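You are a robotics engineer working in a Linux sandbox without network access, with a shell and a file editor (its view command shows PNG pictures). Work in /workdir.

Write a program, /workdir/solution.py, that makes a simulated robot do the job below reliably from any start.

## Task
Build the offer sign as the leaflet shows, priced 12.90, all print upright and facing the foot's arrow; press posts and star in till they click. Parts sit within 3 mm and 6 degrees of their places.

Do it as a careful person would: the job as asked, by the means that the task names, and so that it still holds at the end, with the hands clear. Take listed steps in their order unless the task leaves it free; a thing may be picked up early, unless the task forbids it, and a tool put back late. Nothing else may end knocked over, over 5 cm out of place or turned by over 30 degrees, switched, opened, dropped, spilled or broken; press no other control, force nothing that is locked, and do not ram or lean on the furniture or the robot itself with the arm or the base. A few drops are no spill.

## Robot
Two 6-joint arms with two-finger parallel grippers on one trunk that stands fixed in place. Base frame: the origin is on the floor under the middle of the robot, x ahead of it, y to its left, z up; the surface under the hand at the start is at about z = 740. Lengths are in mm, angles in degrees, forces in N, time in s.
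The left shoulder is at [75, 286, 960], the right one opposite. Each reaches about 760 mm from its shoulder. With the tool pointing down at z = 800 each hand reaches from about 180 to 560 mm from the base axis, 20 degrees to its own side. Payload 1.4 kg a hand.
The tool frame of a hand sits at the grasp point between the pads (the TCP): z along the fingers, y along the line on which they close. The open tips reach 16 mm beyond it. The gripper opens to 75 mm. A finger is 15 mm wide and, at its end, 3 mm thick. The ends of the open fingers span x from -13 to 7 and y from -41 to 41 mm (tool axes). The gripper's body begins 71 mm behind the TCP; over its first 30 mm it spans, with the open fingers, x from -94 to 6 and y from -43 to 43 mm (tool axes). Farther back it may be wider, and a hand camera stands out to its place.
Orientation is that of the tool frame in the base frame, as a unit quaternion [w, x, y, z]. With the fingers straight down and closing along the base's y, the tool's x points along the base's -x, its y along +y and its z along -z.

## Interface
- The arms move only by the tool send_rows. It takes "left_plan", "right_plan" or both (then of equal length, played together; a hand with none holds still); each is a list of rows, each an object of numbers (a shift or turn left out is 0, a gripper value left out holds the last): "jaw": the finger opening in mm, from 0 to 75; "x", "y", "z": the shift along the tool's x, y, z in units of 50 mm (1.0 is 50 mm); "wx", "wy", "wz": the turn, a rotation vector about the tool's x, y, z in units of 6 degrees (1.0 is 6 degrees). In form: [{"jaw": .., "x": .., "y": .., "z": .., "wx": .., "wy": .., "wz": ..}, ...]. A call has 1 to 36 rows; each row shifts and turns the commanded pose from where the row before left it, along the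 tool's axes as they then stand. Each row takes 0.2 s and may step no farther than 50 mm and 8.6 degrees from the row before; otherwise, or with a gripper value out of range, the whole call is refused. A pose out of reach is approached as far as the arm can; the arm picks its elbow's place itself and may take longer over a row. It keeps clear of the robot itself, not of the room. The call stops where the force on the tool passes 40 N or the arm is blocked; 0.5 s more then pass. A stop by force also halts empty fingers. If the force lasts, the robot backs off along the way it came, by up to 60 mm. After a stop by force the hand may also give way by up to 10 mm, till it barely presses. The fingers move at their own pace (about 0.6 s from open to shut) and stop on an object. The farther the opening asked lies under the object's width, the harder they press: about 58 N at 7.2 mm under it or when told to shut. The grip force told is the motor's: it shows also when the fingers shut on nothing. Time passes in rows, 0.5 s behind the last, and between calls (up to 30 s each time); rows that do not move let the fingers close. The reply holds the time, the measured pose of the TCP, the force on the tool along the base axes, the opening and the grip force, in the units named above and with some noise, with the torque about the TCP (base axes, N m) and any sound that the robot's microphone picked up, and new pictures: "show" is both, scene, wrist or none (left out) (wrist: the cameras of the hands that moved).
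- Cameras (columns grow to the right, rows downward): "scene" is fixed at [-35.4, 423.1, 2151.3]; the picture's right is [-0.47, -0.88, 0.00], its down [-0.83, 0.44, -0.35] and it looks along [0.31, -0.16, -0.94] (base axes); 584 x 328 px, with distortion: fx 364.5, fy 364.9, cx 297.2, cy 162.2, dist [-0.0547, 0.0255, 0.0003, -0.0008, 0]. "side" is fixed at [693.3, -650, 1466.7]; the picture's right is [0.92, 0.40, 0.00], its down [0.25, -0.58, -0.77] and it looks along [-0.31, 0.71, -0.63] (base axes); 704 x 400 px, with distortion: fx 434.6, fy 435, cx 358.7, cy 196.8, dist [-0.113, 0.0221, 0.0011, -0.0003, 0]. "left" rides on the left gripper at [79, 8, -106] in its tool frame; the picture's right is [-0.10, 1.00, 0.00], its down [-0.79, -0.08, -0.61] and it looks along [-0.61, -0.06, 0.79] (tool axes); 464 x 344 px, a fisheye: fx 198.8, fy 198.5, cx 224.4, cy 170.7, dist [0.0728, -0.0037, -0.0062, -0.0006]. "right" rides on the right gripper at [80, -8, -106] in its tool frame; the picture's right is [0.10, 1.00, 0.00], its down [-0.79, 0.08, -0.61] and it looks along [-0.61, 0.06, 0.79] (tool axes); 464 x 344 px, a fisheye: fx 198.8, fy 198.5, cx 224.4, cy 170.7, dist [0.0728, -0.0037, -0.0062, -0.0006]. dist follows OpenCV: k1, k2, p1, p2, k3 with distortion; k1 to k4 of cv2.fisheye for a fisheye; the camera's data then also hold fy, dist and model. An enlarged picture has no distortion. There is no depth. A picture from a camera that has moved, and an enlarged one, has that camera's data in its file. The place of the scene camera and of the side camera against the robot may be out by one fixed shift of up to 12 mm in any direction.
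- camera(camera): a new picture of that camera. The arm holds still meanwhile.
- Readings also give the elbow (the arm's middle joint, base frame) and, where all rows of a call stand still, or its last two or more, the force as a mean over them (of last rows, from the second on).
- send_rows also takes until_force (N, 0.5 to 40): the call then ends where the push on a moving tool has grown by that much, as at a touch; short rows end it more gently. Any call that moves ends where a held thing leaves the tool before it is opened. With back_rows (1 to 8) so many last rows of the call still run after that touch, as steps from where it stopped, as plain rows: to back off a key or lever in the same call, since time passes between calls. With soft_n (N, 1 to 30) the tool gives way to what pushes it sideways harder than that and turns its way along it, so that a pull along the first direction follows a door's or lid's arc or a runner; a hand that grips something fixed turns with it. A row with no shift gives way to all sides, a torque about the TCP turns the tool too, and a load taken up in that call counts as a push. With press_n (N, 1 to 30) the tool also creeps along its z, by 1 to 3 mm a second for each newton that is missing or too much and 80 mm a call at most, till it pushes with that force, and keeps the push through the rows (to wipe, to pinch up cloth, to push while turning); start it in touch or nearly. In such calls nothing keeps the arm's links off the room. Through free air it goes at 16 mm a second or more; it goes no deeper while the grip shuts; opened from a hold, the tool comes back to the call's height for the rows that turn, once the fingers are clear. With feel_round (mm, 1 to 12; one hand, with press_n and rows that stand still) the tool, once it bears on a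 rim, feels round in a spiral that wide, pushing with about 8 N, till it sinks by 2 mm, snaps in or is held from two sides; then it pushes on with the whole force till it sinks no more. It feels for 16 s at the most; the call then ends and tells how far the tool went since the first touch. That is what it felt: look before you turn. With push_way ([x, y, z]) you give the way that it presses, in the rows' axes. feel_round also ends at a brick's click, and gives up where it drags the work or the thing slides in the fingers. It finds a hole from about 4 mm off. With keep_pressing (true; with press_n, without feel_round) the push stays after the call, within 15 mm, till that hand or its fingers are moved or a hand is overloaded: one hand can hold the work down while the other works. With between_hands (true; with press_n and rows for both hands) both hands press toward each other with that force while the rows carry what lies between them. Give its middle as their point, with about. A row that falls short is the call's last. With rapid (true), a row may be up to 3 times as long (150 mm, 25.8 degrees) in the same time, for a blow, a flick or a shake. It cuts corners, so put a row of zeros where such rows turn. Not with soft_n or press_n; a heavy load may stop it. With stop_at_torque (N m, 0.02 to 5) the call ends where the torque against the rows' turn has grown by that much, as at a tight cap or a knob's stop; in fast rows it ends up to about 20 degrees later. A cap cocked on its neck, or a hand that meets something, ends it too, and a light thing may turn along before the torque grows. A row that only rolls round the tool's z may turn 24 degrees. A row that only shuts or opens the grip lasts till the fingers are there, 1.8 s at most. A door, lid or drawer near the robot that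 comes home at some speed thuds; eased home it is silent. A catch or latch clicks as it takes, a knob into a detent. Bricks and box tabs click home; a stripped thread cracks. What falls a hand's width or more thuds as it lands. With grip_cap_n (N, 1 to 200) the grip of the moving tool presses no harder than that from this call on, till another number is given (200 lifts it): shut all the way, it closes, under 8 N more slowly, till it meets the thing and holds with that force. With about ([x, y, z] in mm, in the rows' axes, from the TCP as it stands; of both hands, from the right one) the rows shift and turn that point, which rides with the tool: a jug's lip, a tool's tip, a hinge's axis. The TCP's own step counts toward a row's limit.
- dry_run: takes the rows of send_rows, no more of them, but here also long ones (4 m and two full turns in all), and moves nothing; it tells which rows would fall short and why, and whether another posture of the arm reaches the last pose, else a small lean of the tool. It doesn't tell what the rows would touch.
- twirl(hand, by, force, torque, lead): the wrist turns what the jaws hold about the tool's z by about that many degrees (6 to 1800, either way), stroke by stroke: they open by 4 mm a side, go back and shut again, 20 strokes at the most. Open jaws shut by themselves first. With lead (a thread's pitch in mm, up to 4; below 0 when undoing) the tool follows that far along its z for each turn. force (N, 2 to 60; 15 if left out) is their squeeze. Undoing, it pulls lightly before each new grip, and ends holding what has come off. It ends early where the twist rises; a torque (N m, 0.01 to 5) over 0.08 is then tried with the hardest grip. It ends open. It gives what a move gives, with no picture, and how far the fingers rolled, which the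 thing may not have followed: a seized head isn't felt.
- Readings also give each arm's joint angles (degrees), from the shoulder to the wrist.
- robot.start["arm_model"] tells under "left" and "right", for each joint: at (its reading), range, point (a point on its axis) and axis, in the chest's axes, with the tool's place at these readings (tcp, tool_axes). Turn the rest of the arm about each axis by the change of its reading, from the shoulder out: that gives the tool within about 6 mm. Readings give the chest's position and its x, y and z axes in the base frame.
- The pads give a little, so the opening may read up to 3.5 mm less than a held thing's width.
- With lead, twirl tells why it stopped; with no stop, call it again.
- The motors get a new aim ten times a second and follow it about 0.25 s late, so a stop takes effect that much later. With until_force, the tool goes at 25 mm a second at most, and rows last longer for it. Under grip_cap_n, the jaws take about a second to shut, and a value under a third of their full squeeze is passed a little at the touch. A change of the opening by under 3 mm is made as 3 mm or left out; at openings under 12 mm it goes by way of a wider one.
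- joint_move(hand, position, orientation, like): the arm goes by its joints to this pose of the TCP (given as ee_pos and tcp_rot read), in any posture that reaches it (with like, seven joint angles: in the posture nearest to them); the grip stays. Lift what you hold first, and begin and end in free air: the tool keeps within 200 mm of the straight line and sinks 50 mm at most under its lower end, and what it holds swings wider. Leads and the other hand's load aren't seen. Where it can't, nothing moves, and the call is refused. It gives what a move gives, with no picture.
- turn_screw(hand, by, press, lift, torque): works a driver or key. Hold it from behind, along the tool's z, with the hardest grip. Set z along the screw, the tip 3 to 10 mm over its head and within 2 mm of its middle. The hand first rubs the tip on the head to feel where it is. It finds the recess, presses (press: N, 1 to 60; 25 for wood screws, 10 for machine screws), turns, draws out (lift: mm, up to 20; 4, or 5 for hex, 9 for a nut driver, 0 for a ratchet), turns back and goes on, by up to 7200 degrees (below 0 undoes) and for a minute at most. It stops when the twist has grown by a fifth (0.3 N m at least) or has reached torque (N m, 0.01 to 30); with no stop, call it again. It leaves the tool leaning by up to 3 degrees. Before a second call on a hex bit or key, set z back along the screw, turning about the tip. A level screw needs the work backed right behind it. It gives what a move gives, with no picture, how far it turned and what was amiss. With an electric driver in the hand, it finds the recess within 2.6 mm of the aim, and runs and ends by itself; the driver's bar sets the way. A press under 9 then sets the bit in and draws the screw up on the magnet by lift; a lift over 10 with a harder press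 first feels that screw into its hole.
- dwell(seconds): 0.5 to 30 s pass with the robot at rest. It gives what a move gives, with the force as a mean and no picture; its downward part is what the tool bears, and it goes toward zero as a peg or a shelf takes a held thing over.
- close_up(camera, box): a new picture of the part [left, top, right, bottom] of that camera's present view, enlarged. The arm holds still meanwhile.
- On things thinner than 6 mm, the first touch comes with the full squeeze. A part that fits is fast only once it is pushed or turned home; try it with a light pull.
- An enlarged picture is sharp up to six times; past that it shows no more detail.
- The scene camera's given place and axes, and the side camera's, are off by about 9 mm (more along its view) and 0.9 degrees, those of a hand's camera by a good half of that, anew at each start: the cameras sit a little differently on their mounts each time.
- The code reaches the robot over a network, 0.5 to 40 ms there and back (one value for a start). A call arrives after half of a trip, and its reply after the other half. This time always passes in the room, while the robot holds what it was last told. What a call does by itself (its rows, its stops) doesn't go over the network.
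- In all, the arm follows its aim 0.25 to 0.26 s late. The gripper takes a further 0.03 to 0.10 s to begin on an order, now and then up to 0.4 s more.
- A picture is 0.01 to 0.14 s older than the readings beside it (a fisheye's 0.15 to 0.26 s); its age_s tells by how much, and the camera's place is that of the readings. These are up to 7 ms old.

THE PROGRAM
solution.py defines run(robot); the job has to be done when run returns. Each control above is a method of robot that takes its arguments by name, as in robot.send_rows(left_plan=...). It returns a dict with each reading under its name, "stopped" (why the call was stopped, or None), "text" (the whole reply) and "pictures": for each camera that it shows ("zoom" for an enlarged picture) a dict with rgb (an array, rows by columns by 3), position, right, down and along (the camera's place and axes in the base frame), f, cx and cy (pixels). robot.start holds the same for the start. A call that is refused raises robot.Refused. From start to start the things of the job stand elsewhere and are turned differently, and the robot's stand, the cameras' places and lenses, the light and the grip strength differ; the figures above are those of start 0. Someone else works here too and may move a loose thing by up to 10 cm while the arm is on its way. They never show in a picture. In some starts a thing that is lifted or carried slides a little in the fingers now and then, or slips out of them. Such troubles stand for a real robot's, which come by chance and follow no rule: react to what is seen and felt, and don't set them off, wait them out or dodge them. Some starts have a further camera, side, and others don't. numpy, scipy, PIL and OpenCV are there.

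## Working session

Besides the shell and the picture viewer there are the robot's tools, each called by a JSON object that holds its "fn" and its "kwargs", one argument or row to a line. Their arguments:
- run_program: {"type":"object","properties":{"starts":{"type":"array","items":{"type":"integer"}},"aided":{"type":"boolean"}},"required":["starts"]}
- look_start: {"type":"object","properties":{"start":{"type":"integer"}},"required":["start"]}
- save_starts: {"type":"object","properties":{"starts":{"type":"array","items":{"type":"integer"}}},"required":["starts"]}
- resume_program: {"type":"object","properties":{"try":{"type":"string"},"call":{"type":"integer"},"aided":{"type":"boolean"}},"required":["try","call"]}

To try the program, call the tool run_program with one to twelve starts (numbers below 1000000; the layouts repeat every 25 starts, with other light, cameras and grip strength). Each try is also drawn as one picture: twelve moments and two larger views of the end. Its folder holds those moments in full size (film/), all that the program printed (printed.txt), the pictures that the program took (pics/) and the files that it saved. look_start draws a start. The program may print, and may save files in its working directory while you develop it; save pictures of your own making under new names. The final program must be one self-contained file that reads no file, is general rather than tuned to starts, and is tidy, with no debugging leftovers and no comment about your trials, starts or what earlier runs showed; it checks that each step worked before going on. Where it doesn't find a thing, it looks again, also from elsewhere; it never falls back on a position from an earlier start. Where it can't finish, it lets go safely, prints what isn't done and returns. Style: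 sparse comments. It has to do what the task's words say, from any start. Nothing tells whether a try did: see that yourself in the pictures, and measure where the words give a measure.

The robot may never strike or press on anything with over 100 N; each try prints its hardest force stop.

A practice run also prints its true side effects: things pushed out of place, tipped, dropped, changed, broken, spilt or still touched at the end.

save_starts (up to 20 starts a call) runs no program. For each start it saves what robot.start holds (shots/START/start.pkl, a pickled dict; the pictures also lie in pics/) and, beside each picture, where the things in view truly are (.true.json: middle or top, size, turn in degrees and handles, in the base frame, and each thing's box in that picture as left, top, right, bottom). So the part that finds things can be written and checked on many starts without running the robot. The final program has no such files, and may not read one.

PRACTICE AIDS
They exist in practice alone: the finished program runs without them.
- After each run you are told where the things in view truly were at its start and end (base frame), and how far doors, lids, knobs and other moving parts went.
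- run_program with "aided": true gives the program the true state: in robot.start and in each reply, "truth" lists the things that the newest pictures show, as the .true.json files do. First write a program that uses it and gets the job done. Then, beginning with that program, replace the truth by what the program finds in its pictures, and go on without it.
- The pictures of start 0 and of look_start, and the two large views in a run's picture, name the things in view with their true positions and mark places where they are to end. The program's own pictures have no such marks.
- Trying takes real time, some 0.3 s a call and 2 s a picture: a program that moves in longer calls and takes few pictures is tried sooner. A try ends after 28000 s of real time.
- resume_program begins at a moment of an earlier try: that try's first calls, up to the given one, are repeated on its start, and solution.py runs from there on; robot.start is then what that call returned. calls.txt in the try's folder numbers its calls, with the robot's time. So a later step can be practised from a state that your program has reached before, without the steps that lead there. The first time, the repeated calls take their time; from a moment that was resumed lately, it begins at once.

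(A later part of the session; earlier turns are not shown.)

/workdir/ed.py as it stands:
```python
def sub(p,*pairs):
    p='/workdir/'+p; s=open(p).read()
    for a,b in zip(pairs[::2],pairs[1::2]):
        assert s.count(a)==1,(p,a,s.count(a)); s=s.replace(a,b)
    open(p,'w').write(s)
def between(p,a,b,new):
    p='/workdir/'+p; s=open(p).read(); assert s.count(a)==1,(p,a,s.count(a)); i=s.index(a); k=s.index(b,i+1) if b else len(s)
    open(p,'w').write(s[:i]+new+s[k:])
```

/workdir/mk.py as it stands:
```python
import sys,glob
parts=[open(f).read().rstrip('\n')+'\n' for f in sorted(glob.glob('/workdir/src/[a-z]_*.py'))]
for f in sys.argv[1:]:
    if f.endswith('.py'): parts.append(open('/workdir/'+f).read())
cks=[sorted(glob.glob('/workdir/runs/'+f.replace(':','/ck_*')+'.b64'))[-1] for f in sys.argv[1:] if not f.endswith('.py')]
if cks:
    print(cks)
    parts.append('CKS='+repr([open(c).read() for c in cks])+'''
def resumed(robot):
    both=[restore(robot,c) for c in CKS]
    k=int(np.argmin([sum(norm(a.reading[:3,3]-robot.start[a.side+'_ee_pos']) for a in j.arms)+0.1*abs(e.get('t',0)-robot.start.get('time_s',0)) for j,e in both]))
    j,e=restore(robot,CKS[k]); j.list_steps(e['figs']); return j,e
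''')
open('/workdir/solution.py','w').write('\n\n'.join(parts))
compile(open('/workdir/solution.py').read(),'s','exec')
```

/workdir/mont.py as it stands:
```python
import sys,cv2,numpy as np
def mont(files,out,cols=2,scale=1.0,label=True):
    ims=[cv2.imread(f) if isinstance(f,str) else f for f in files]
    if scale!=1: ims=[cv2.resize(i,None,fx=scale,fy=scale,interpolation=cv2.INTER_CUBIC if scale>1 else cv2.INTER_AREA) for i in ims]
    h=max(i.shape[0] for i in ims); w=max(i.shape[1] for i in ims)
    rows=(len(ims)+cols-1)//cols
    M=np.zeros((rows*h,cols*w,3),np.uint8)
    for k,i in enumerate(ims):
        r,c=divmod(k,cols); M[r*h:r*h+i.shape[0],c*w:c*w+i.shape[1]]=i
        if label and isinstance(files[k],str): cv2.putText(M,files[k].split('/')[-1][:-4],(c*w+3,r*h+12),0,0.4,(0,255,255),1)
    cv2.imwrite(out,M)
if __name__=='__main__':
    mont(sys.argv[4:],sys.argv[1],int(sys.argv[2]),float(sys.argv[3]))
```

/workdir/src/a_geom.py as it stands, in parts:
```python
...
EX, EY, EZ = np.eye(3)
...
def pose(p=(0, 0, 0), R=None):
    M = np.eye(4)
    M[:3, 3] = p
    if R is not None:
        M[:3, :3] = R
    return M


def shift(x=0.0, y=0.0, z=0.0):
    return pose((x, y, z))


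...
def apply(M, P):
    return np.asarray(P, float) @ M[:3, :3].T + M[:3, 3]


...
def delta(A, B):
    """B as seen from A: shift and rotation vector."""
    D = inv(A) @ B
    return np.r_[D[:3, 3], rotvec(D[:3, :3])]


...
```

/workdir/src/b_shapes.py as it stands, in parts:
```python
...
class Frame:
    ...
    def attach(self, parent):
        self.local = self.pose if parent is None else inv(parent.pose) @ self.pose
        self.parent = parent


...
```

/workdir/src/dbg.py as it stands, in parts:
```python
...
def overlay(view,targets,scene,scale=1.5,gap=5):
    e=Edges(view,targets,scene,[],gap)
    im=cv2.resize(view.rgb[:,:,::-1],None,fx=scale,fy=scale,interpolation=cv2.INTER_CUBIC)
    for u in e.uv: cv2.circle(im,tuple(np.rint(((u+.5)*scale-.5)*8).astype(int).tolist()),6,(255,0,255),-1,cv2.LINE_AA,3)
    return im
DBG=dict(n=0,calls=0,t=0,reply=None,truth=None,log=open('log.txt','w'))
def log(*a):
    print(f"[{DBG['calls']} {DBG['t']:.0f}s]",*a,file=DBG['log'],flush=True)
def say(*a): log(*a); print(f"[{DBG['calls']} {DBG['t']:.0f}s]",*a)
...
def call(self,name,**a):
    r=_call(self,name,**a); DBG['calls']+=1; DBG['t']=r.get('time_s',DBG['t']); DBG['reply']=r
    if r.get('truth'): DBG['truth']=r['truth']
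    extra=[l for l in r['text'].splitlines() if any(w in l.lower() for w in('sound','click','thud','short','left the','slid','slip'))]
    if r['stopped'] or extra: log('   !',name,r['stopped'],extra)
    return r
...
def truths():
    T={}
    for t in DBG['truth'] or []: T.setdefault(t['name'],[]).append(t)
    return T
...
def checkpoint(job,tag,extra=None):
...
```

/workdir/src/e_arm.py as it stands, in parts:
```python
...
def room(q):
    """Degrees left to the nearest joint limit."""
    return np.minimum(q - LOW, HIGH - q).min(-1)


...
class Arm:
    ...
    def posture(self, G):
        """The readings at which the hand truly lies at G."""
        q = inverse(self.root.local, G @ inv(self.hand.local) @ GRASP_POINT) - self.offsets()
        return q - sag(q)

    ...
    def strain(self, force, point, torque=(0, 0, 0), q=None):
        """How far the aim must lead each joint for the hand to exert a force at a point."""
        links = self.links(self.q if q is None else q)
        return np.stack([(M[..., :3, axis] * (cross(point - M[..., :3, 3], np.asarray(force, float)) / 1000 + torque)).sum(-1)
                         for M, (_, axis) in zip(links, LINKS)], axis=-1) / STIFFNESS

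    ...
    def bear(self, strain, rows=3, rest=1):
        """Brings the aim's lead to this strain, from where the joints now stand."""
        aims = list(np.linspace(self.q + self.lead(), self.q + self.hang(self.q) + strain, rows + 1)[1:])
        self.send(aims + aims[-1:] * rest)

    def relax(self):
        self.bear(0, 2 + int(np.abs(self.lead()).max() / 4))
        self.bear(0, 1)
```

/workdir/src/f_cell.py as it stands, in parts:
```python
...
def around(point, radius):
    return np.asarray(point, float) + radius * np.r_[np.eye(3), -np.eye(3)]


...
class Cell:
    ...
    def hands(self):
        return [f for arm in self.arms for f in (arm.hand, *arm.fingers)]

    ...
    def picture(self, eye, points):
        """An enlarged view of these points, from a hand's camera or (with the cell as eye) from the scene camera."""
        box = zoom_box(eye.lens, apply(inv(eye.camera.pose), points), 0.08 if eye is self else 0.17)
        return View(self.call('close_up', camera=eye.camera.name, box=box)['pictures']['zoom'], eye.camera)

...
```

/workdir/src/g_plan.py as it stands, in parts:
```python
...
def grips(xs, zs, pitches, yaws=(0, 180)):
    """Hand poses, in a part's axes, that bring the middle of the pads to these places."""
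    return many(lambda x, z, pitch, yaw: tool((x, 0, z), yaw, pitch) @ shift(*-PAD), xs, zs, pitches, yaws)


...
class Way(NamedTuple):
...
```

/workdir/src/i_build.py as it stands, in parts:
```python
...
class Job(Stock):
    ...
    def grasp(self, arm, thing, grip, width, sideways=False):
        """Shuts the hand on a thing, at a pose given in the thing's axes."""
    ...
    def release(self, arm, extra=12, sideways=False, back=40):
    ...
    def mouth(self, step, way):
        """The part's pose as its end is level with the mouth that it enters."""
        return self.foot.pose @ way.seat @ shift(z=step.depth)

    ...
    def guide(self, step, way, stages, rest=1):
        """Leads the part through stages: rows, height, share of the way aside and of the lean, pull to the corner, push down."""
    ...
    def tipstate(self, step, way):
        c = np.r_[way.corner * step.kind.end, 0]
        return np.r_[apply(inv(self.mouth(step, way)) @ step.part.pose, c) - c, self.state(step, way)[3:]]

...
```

```bash
cd /workdir; cat > ex/r1.py <<'EOF'
def snap(j,eyes,points,tag):
    for e in eyes[::-1][:1]:
        v=j.picture(e,points); DBG['n']+=1; cv2.imwrite(f"o_{DBG['n']:03d}_{tag}_{e.side}.jpg",overlay(v,j.things,j.things+j.hands()),[1,88])
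def run(robot):
    j,e=resumed(robot); st=j.steps[0]; way=Way(*e['way']); eyes,points=e['eyes'],e['points']
    arm=way.arm; arm.weight=1.6
    S=[(0,6,1,1,0,0),(6,-3,1,1,0,0),(3,-3,1,1,0,2.5),(6,-4,0,1,1.2,3),(8,-7,0,0,1.2,3),(6,-st.depth,0,0,0,3)]
    say('start',j.tipstate(st,way))
    for a,b in zip(S,S[1:]):
        j.guide(st,way,[a,b]); say('stage',b,j.tipstate(st,way)); snap(j,eyes,points,'s')
    post=st.part
    j.release(arm,12,True); post.attach(j.foot); post.local=way.seat; snap(j,eyes,points,'released')
    G=[(room(arm.posture(post.pose@g)),k,g) for k,g in enumerate(grips([0],[175],[0,-10,10],(0,180)))]
    g=max(G)[2]; say(max(G)[:2])
    j.grasp(arm,post,g,18)
    checkpoint(j,'top',e)
    c=j.clicks
    try:
      for f in (12,22,26,30,33,36,39):
        arm.bear(arm.strain(-f*EZ,st.part.pose[:3,3]),3); say('press',f,arm.force,delta(arm.reading,arm.aim))
        if j.clicks>c: print(DBG['reply']['text'][:300]); break
    except Trouble as t: say(t)
    snap(j,eyes,points,'pressed')
    j.release(arm,12,True); snap(j,eyes,points,'released')
EOF
python3 mk.py src/dbg.py ex/r1.py 019_start0:hover >/dev/null
```

```text
(no output)
```

{"fn": "resume_program", "kwargs": {
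  "try": "019_start0",
  "call": 117,
  "aided": true
}}

```text
start 0: the program crashed; ended at 246 s after 20 calls; force stops 0; side effects: sign post1 is still touched; picture: runs/021_start0/film.png
truly, at the start (base frame, mm): sign foot middle [600.0, -85.0, 757.0], turned -161.0 degrees; name slat middle [457.0, 279.0, 769.0], turned -62.0 degrees; header slat middle [506.0, 306.0, 769.0], turned -62.0 degrees; price cassette middle [270.0, 434.0, 778.0], turned -92.0 degrees; figure nine tile middle [259.0, -129.0, 780.0], turned -76.0 degrees; figure one tile middle [293.0, -265.0, 780.0], turned -76.0 degrees; figure zero tile middle [321.0, -113.0, 780.0], turned -76.0 degrees; figure two tile middle [338.0, -181.0, 780.0], turned -76.0 degrees; top rail middle [384.0, 67.0, 749.0], turned -12.0 degrees; sign post middle [521.0, -327.0, 846.0], turned -121.0 degrees; sign post middle [563.0, -258.0, 846.0], turned -121.0 degrees; sale star middle [409.0, 253.0, 788.0], turned -62.0 degrees; figure five tile middle [276.0, -197.0, 780.0], turned -76.0 degrees; figure seven tile middle [355.0, -249.0, 780.0], turned -76.0 degrees; tile block middle [307.0, -189.0, 751.0], turned -76.0 degrees; post block middle [542.0, -292.0, 757.0], turned -121.0 degrees
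truly, at the end (base frame, mm): sign foot middle [357.0, 30.0, 757.0], turned -161.0 degrees; name slat middle [457.0, 279.0, 769.0], turned -62.0 degrees; header slat middle [506.0, 306.0, 769.0], turned -62.0 degrees; price cassette middle [270.0, 434.0, 778.0], turned -92.0 degrees; figure nine tile middle [259.0, -129.0, 780.0], turned -76.0 degrees; figure one tile middle [293.0, -265.0, 780.0], turned -76.0 degrees; figure zero tile middle [321.0, -113.0, 780.0], turned -76.0 degrees; figure two tile middle [338.0, -181.0, 780.0], turned -76.0 degrees; top rail middle [448.0, 522.0, 749.0], turned 40.0 degrees; sign post middle [521.0, -327.0, 846.0], turned -121.0 degrees; sign post middle [461.0, 62.0, 852.0], turned -161.0 degrees; sale star middle [409.0, 253.0, 788.0], turned -62.0 degrees; slat block middle [457.0, 279.0, 750.0], turned -62.0 degrees; tile block middle [307.0, -189.0, 751.0], turned -76.0 degrees; figure five tile middle [276.0, -197.0, 780.0], turned -76.0 degrees; figure seven tile middle [355.0, -249.0, 780.0], turned -76.0 degrees
[117 0s] start [ 3.4 -4.5  8.2 -7.9 -5.5  0.2]
[118 225s] stage (6, -3, 1, 1, 0, 0) [ 2.5 -4.8  2.4 -8.4 -5.9  0.1]
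[120 227s] stage (3, -3, 1, 1, 0, 2.5) [ 2.6 -6.  -0.3 -8.2 -5.7  0.1]
[122 228s] stage (6, -4, 0, 1, 1.2, 3) [-0.7  2.2 -8.7 -7.4 -6.2 -0.2]
[124 231s] stage (8, -7, 0, 0, 1.2, 3) [ -1.2   3.7 -17.4   0.7  -0.7  -0.5]
[126 233s] stage (6, np.float64(-22.0), 0, 0, 0, 3) [ -0.3  -0.3 -18.5   0.3   0.1   0.1]
[132 238s] (np.float64(-10.907481454331764), 5)
Traceback (most recent call last):
  File "solution.py", line 1757, in run
    j.grasp(arm,post,g,18)
    ~~~~~~~^^^^^^^^^^^^^^^
  File "solution.py", line 1516, in grasp
    self.look([arm], around(apply(goal(), PAD), 45), [thing], tag='close')
    ~~~~~~~~~^^^^^^^^^^^^^^^^^^^^^^^^^^^^^^^^^^^^^^^^^^^^^^^^^^^^^^^^^^^^^
  File "solution.py", line 1505, in look
    raise Trouble(f'the {group[0].name} is not where it was')
<run_path>.Trouble: the post is not where it was
```

```bash
cd /workdir; python3 mont.py v/m.png 4 0.55 $(ls runs/021_start0/o_*left.jpg | sort)
```

```text
(no output)
```

View /workdir/v/m.png

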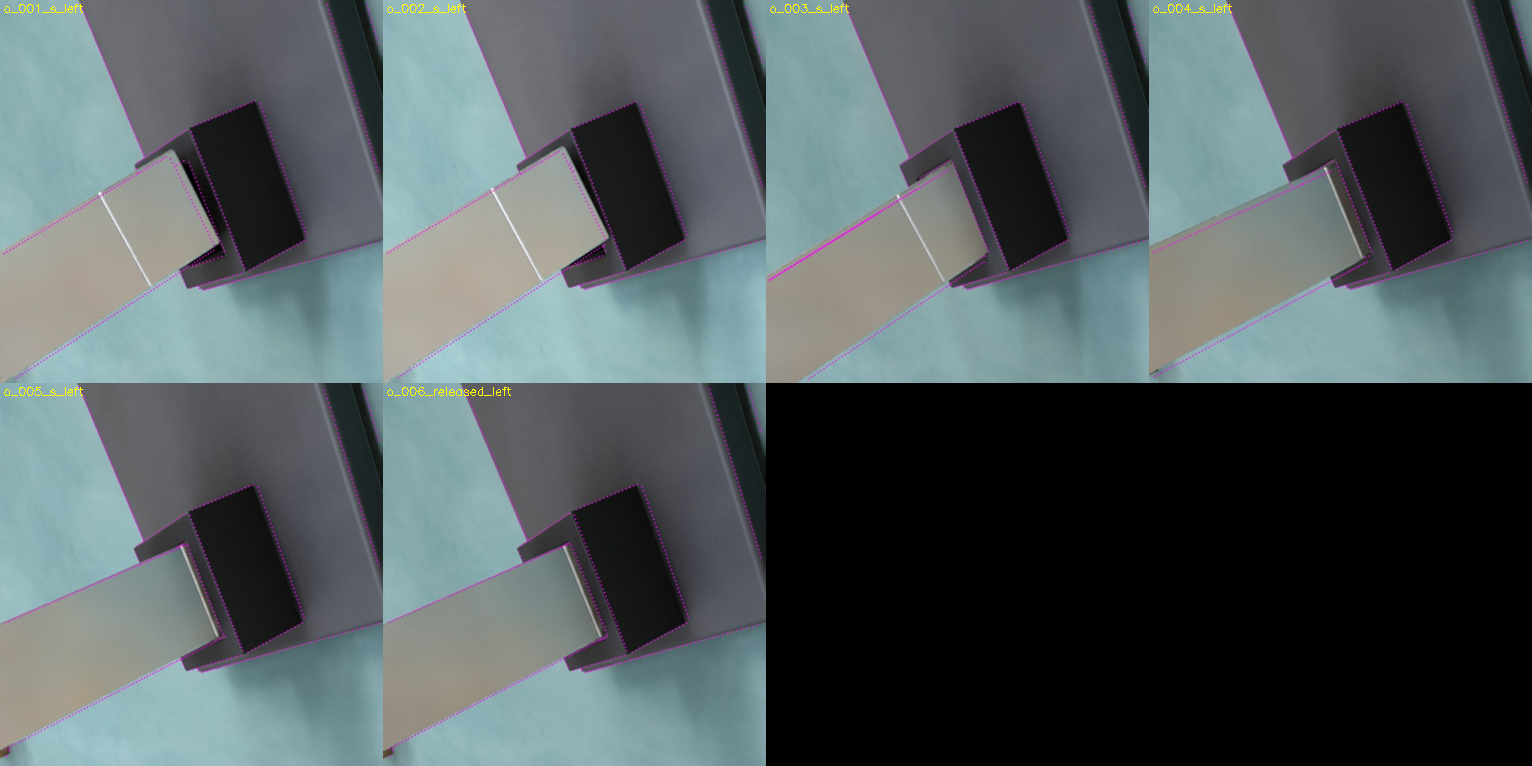

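```bash
cd /workdir; cat > ex/r1.py <<'EOF'
def snap(j,eyes,points,tag):
    for e in eyes[::-1][:1]:
        v=j.picture(e,points); DBG['n']+=1; cv2.imwrite(f"o_{DBG['n']:03d}_{tag}_{e.side}.jpg",overlay(v,j.things,j.things+j.hands()),[1,88])
def run(robot):
    j,e=resumed(robot); st=j.steps[0]; way=Way(*e['way']); eyes,points=e['eyes'],e['points']
    arm=way.arm; arm.weight=1.6
    S=[(0,6,1,1,0,0),(6,-3,1,1,0,0),(3,-3,1,1,0,2.5),(6,-4,0,1,1.2,3),(8,-7,0,0,1.2,3),(6,-st.depth,0,0,0,3)]
    for a,b in zip(S,S[1:]):
        j.guide(st,way,[a,b]); log('stage',b,j.tipstate(st,way))
    post=st.part; c=j.clicks
    checkpoint(j,'in',e)
    G=[(room(arm.posture(post.pose@g)),k,g) for k,g in enumerate(grips([0],[175],[0,-10,10],(0,180)))]
    g=max(G)[2]
    try:
      if max(G)[0]>5:
        j.release(arm,12,True); post.attach(j.foot); post.local=shift(z=2)@way.seat
        j.grasp(arm,post,g,18)
        for f in (12,16,19,22,25,28,31,34,37):
            arm.bear(arm.strain(-f*EZ,st.part.pose[:3,3]),3); say('press',f,arm.force,delta(arm.reading,arm.aim))
            if j.clicks>c: print(DBG['reply']['text'][:200]); break
      else:
        arm.bear(arm.strain(-18*EZ,st.part.pose[:3,3]),4)
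        for f in (20,25,30,30):
            r=j.call('send_rows',right_plan=[{}]*15,press_n=f,push_way=(arm.aim[:3,:3].T@-EZ).tolist()); say('press_n',f,arm.force,r['text'][:150])
            if j.clicks>c: break
        arm.lost=True
    except Trouble as t: say(t)
    snap(j,eyes,points,'pressed')
    j.release(arm,12,True); snap(j,eyes,points,'released')
EOF
python3 mk.py src/dbg.py ex/r1.py 019_start0:hover 019_start2:hover >/dev/null
```

```text
(no output)
```

{"fn": "resume_program", "kwargs": {
  "try": "019_start2",
  "call": 120,
  "aided": true
}}

```text
start 2: the program ran to its end; ended at 266 s after 32 calls; force stops 0; side effects: none; picture: runs/022_start2/film.png
truly, at the start (base frame, mm): sign foot middle [467.0, 113.0, 757.0], turned 90.0 degrees; name slat middle [504.0, 426.0, 769.0], turned -100.0 degrees; header slat middle [558.0, 416.0, 769.0], turned -100.0 degrees; price cassette middle [357.0, 371.0, 778.0], turned -90.0 degrees; figure nine tile middle [443.0, -175.0, 780.0], turned -77.0 degrees; figure one tile middle [475.0, -311.0, 780.0], turned -77.0 degrees; figure zero tile middle [505.0, -160.0, 780.0], turned -77.0 degrees; figure two tile middle [521.0, -228.0, 780.0], turned -77.0 degrees; top rail middle [331.0, 98.0, 749.0], turned 79.0 degrees; sign post middle [669.0, -281.0, 846.0], turned -89.0 degrees; sign post middle [668.0, -201.0, 846.0], turned -89.0 degrees; sale star middle [449.0, 435.0, 788.0], turned -100.0 degrees; end cap middle [349.0, -632.0, 751.0], turned -178.0 degrees; end cap middle [409.0, -632.0, 751.0], turned -178.0 degrees; figure five tile middle [459.0, -243.0, 780.0], turned -77.0 degrees; figure seven tile middle [537.0, -296.0, 780.0], turned -77.0 degrees
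truly, at the end (base frame, mm): sign foot middle [319.0, 80.0, 757.0], turned 87.0 degrees; name slat middle [504.0, 426.0, 769.0], turned -100.0 degrees; header slat middle [558.0, 416.0, 769.0], turned -100.0 degrees; price cassette middle [357.0, 371.0, 778.0], turned -90.0 degrees; figure nine tile middle [443.0, -175.0, 780.0], turned -77.0 degrees; figure one tile middle [475.0, -311.0, 780.0], turned -77.0 degrees; figure zero tile middle [505.0, -160.0, 780.0], turned -77.0 degrees; figure two tile middle [521.0, -228.0, 780.0], turned -77.0 degrees; top rail middle [358.0, -253.0, 749.0], turned 100.0 degrees; sign post middle [669.0, -281.0, 846.0], turned -90.0 degrees; sign post middle [313.0, -25.0, 851.0], turned -93.0 degrees; sale star middle [449.0, 435.0, 788.0], turned -100.0 degrees; figure five tile middle [459.0, -243.0, 780.0], turned -77.0 degrees; tile block middle [490.0, -236.0, 751.0], turned -77.0 degrees; figure seven tile middle [537.0, -296.0, 780.0], turned -77.0 degrees; post block middle [669.0, -241.0, 757.0], turned -89.0 degrees
[138 250s] press 12 [ 1.2  0.2 11.6] [12.9  5.8 24.6 -3.2  3.8  0.8]
[139 251s] press 16 [ 0.1  1.4 16.3] [17.3  9.  32.8 -4.5  5.3  0.7]
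[140 252s] press 19 [ 0.3  0.9 19.2] [21.8 11.9 39.4 -5.4  6.4  0.7]
[141 254s] press 22 [-1.3 -0.5 19.5] [25.3 14.5 45.3 -6.4  7.5  1.1]
[142 255s] press 25 [-0.9  0.1 24.2] [27.7 15.9 49.9 -6.9  8.2  1.2]
[143 256s] press 28 [-1.1 -0.3 25.3] [32.1 18.3 53.7 -7.7  9.1  1.3]
[144 258s] press 31 [-1.   0.1 29.2] [35.5 20.  61.6 -8.6 10.2  1.4]
[145 259s] press 34 [-2.4 -0.7 32.7] [39.5 23.1 67.4 -9.6 11.2  1.7]
[146 260s] press 37 [-0.6  0.6 35.5] [ 43.6  25.2  72.6 -10.4  12.2   1.8]
```

{"fn": "resume_program", "kwargs": {
  "try": "019_start0",
  "call": 117,
  "aided": true
}}

```text
start 0: the program ran to its end; ended at 256 s after 17 calls; force stops 0; side effects: none; picture: runs/023_start0/film.png
truly, at the start (base frame, mm): sign foot middle [600.0, -85.0, 757.0], turned -161.0 degrees; name slat middle [457.0, 279.0, 769.0], turned -62.0 degrees; header slat middle [506.0, 306.0, 769.0], turned -62.0 degrees; price cassette middle [270.0, 434.0, 778.0], turned -92.0 degrees; figure nine tile middle [259.0, -129.0, 780.0], turned -76.0 degrees; figure one tile middle [293.0, -265.0, 780.0], turned -76.0 degrees; figure zero tile middle [321.0, -113.0, 780.0], turned -76.0 degrees; figure two tile middle [338.0, -181.0, 780.0], turned -76.0 degrees; top rail middle [384.0, 67.0, 749.0], turned -12.0 degrees; sign post middle [521.0, -327.0, 846.0], turned -121.0 degrees; sign post middle [563.0, -258.0, 846.0], turned -121.0 degrees; sale star middle [409.0, 253.0, 788.0], turned -62.0 degrees; figure five tile middle [276.0, -197.0, 780.0], turned -76.0 degrees; figure seven tile middle [355.0, -249.0, 780.0], turned -76.0 degrees; tile block middle [307.0, -189.0, 751.0], turned -76.0 degrees; post block middle [542.0, -292.0, 757.0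], turned -121.0 degrees
truly, at the end (base frame, mm): sign foot middle [357.0, 30.0, 757.0], turned -161.0 degrees; name slat middle [457.0, 279.0, 769.0], turned -62.0 degrees; header slat middle [506.0, 306.0, 769.0], turned -62.0 degrees; price cassette middle [270.0, 434.0, 778.0], turned -92.0 degrees; figure nine tile middle [259.0, -129.0, 780.0], turned -76.0 degrees; figure one tile middle [293.0, -265.0, 780.0], turned -76.0 degrees; figure zero tile middle [321.0, -113.0, 780.0], turned -76.0 degrees; figure two tile middle [338.0, -181.0, 780.0], turned -76.0 degrees; top rail middle [448.0, 522.0, 749.0], turned 40.0 degrees; sign post middle [521.0, -327.0, 846.0], turned -121.0 degrees; sign post middle [457.0, 64.0, 851.0], turned -162.0 degrees; sale star middle [409.0, 253.0, 788.0], turned -62.0 degrees; slat block middle [457.0, 279.0, 750.0], turned -62.0 degrees; tile block middle [307.0, -189.0, 751.0], turned -76.0 degrees; figure five tile middle [276.0, -197.0, 780.0], turned -76.0 degrees; figure seven tile middle [355.0, -249.0, 780.0], turned -76.0 degrees
[124 238s] press_n 20 [ 1.9  2.  19.3] time_s: 237.8
left_ee_pos: [476.9, 132.9, 833.6]
left_tcp_rot: [0.043, 0.059, 0.896, -0.439]
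left_ft_force: [-1.8, 0.3, 1.1]
left_mean force: [-2.65, 
[125 241s] press_n 25 [-1.5 -0.3 23.5] time_s: 241.3
left_ee_pos: [477.0, 132.8, 833.5]
left_tcp_rot: [0.043, 0.059, 0.896, -0.439]
left_ft_force: [-1.9, -0.7, 1.1]
left_mean force: [-2.62,
[126 245s] press_n 30 [-3.1 -1.6 27.8] time_s: 244.9
left_ee_pos: [477.0, 132.7, 833.5]
left_tcp_rot: [0.043, 0.059, 0.896, -0.439]
left_ft_force: [-2.0, 0.2, 2.0]
left_mean force: [-2.61, 
[127 249s] press_n 30 [-0.9  0.   4.8] time_s: 248.7
left_ee_pos: [477.2, 133.2, 833.7]
left_tcp_rot: [0.043, 0.059, 0.896, -0.439]
left_ft_force: [-0.7, 0.2, -0.4]
left_mean force: [-2.43,
```

```bash
cd /workdir; python3 - <<'EOF'
from ed import *
between('src/dbg.py',"    extra=[l for l","    if r['stopped'] or extra","""    extra=[l for l in r['text'].splitlines() if l.strip() and not l.startswith(('time_s','left_','right_','chest','picture','zoom'))] if name!='close_up' else []
    extra+=[k for k in r if not k.startswith(('time_s','left_','right_','chest','picture','zoom','text','stopped','truth'))]
""")
EOF
cat > ex/r1.py <<'EOF'
def run(robot):
    j,e=resumed(robot); st=j.steps[0]; way=Way(*e['way']); eyes,points=e['eyes'],e['points']
    arm=way.arm; arm.weight=1.6
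    S=[(0,6,1,1,0,0),(6,-3,1,1,0,0),(3,-3,1,1,0,2.5),(6,-4,0,1,1.2,3),(8,-7,0,0,1.2,3),(6,-st.depth,0,0,0,3)]
    for a,b in zip(S,S[1:]):
        j.guide(st,way,[a,b]); log('stage',b,j.tipstate(st,way))
    ims=[]
    def snap():
        v=j.picture(eyes[1],around(apply(j.mouth(st,way),(0,0,0)),14)); ims.append(v.rgb[:,:,::-1]); cv2.imwrite(f's{len(ims)}.png',ims[-1])
        log([t for t in truths()['sign post']])
    snap()
    for f in (6,10,14,18,22):
        arm.bear(arm.strain(-f*EZ,st.part.pose[:3,3]),3); log('press',f,arm.force); snap()
    arm.relax(); snap()
    for f in (3,6):
        arm.bear(arm.strain(f*EZ,st.part.pose[:3,3]),3); log('pull',f,arm.force,j.tipstate(st,way)); snap()
    log(DBG['reply']['text'])
EOF
python3 mk.py src/dbg.py ex/r1.py 019_start0:hover 019_start2:hover >/dev/null
```

```text
(no output)
```

{"fn": "resume_program", "kwargs": {
  "try": "019_start2",
  "call": 120,
  "aided": true
}}

```text
start 2: the program ran to its end; ended at 242 s after 23 calls; force stops 0; side effects: sign post1 is still touched; picture: runs/024_start2/film.png
truly, at the start (base frame, mm): sign foot middle [467.0, 113.0, 757.0], turned 90.0 degrees; name slat middle [504.0, 426.0, 769.0], turned -100.0 degrees; header slat middle [558.0, 416.0, 769.0], turned -100.0 degrees; price cassette middle [357.0, 371.0, 778.0], turned -90.0 degrees; figure nine tile middle [443.0, -175.0, 780.0], turned -77.0 degrees; figure one tile middle [475.0, -311.0, 780.0], turned -77.0 degrees; figure zero tile middle [505.0, -160.0, 780.0], turned -77.0 degrees; figure two tile middle [521.0, -228.0, 780.0], turned -77.0 degrees; top rail middle [331.0, 98.0, 749.0], turned 79.0 degrees; sign post middle [669.0, -281.0, 846.0], turned -89.0 degrees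; sign post middle [668.0, -201.0, 846.0], turned -89.0 degrees; sale star middle [449.0, 435.0, 788.0], turned -100.0 degrees; end cap middle [349.0, -632.0, 751.0], turned -178.0 degrees; end cap middle [409.0, -632.0, 751.0], turned -178.0 degrees; figure five tile middle [459.0, -243.0, 780.0], turned -77.0 degrees; figure seven tile middle [537.0, -296.0, 780.0], turned -77.0 degrees
truly, at the end (base frame, mm): sign foot middle [319.0, 80.0, 757.0], turned 87.0 degrees; name slat middle [504.0, 426.0, 769.0], turned -100.0 degrees; header slat middle [558.0, 416.0, 769.0], turned -100.0 degrees; price cassette middle [357.0, 371.0, 778.0], turned -90.0 degrees; figure nine tile middle [443.0, -175.0, 780.0], turned -77.0 degrees; figure one tile middle [475.0, -311.0, 780.0], turned -77.0 degrees; figure zero tile middle [505.0, -160.0, 780.0], turned -77.0 degrees; figure two tile middle [521.0, -228.0, 780.0], turned -77.0 degrees; top rail middle [358.0, -253.0, 749.0], turned 100.0 degrees; sign post middle [669.0, -281.0, 846.0], turned -90.0 degrees; sign post middle [313.0, -25.0, 851.0], turned -93.0 degrees; sale star middle [449.0, 435.0, 788.0], turned -100.0 degrees; figure five tile middle [459.0, -243.0, 780.0], turned -77.0 degrees; tile block middle [490.0, -236.0, 751.0], turned -77.0 degrees; figure seven tile middle [537.0, -296.0, 780.0], turned -77.0 degrees; post block middle [669.0, -241.0, 757.0], turned -89.0 degrees
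```

```bash
cd /workdir; cut -c1-330 runs/024_start2/log.txt | grep -v "^\[.*\[{" | head -40; grep "\[{" runs/024_start2/log.txt | tail -1 | cut -c1-900; python3 mont.py v/m.png 5 0.66 runs/024_start2/s?.png
```

```text
[121 222s]    ! send_rows None ["right joints allow a turn about the tool's z of: [60.0, -180.0]", "right joints allow a turn about the tool's z of"]
[121 222s] stage (6, -3, 1, 1, 0, 0) [ 2.6 -2.1 -0.9 -7.7 -5.9  0. ]
[122 224s]    ! send_rows None ["right joints allow a turn about the tool's z of: [60.0, -180.0]", "right joints allow a turn about the tool's z of"]
[122 224s] stage (3, -3, 1, 1, 0, 2.5) [ 2.5 -1.5 -0.6 -7.6 -5.8 -0.1]
[123 226s]    ! send_rows None ["right joints allow a turn about the tool's z of: [60.0, -180.0]", "right joints allow a turn about the tool's z of"]
[123 226s] stage (6, -4, 0, 1, 1.2, 3) [ 0.3  0.6 -8.2 -8.  -6.3 -0.2]
[124 228s]    ! send_rows None ["right joints allow a turn about the tool's z of: [60.0, -180.0]", "right joints allow a turn about the tool's z of"]
[124 228s] stage (8, -7, 0, 0, 1.2, 3) [-2.1  0.1 -9.1 -0.2  0.3 -0.4]
[125 230s]    ! send_rows None ["right joints allow a turn about the tool's z of: [60.0, -180.0]", "right joints allow a turn about the tool's z of"]
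[125 230s] stage (6, np.float64(-22.0), 0, 0, 0, 3) [ -2.3   0.8 -17.6   0.4   0.1   0.1]
[126 230s]    ! close_up None ['6.73 times; it has an f, cx and cy of its own']
[127 231s]    ! send_rows None ["right joints allow a turn about the tool's z of: [60.0, -180.0]", "right joints allow a turn about the tool's z of"]
[127 231s] press 6 [1.2 0.3 4. ]
[128 231s]    ! close_up None ['6.73 times; it has an f, cx and cy of its own']
[129 232s]    ! send_rows None ["right joints allow a turn about the tool's z of: [60.0, -180.0]", "right joints allow a turn about the tool's z of"]
[129 232s] press 10 [ 0.4  1.2 10.5]
[130 232s]    ! close_up None ['6.73 times; it has an f, cx and cy of its own']
[131 234s]    ! send_rows None ["right joints allow a turn about the tool's z of: [60.0, -140.0]", "right joints allow a turn about the tool's z of"]
[131 234s] press 14 [ 0.8  1.5 12.5]
[132 234s]    ! close_up None ['6.73 times; it has an f, cx and cy of its own']
[133 235s]    ! send_rows None ["right joints allow a turn about the tool's z of: [60.0, -110.0]", 'heard: snap', "right joints allow a turn about the tool's z of", 'heard']
[133 235s] press 18 [ 1.6  0.3 16.9]
[134 235s]    ! close_up None ['6.73 times; it has an f, cx and cy of its own']
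[135 236s]    ! send_rows None ["right joints allow a turn about the tool's z of: [60.0, -100.0]", "right joints allow a turn about the tool's z of"]
[135 236s] press 22 [ 1.6 -0.4 19.7]
[136 236s]    ! close_up None ['6.73 times; it has an f, cx and cy of its own']
[137 238s]    ! send_rows None ["right joints allow a turn about the tool's z of: [60.0, -180.0]", "right joints allow a turn about the tool's z of"]
[138 239s]    ! send_rows None ["right joints allow a turn about the tool's z of: [60.0, -180.0]", "right joints allow a turn about the tool's z of"]
[139 239s]    ! close_up None ['6.73 times; it has an f, cx and cy of its own']
[140 240s]    ! send_rows None ["right joints allow a turn about the tool's z of: [60.0, -180.0]", "right joints allow a turn about the tool's z of"]
[140 240s] pull 3 [-1.6 -3.1 -5.4] [ -1.3   0.3 -20.3   0.2   0.3  -0.5]
[141 240s]    ! close_up None ['6.73 times; it has an f, cx and cy of its own']
[142 242s]    ! send_rows None ["right joints allow a turn about the tool's z of: [60.0, -180.0]", "right joints allow a turn about the tool's z of"]
[142 242s] pull 6 [ 0.4  0.3 -6.8] [ -1.    0.  -20.8   0.1   0.4  -0.6]
[143 242s]    ! close_up None ['6.73 times; it has an f, cx and cy of its own']
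[143 242s] 6.73 times; it has an f, cx and cy of its own
[143 242s] [{'name': 'sign post', 'centre': [669.0, -281.0, 846.0], 'size': [24.0, 18.0, 197.0], 'yaw': -90.0, 'tilt': 0, 'foot_top_z': [748.0, 945.0]}, {'name': 'sign post', 'centre': [313.0, -25.0, 851.0], 'size': [24.0, 18.0, 197.0], 'yaw': -93.0, 'tilt': 0, 'foot_top_z': [752.0, 949.0]}]
```

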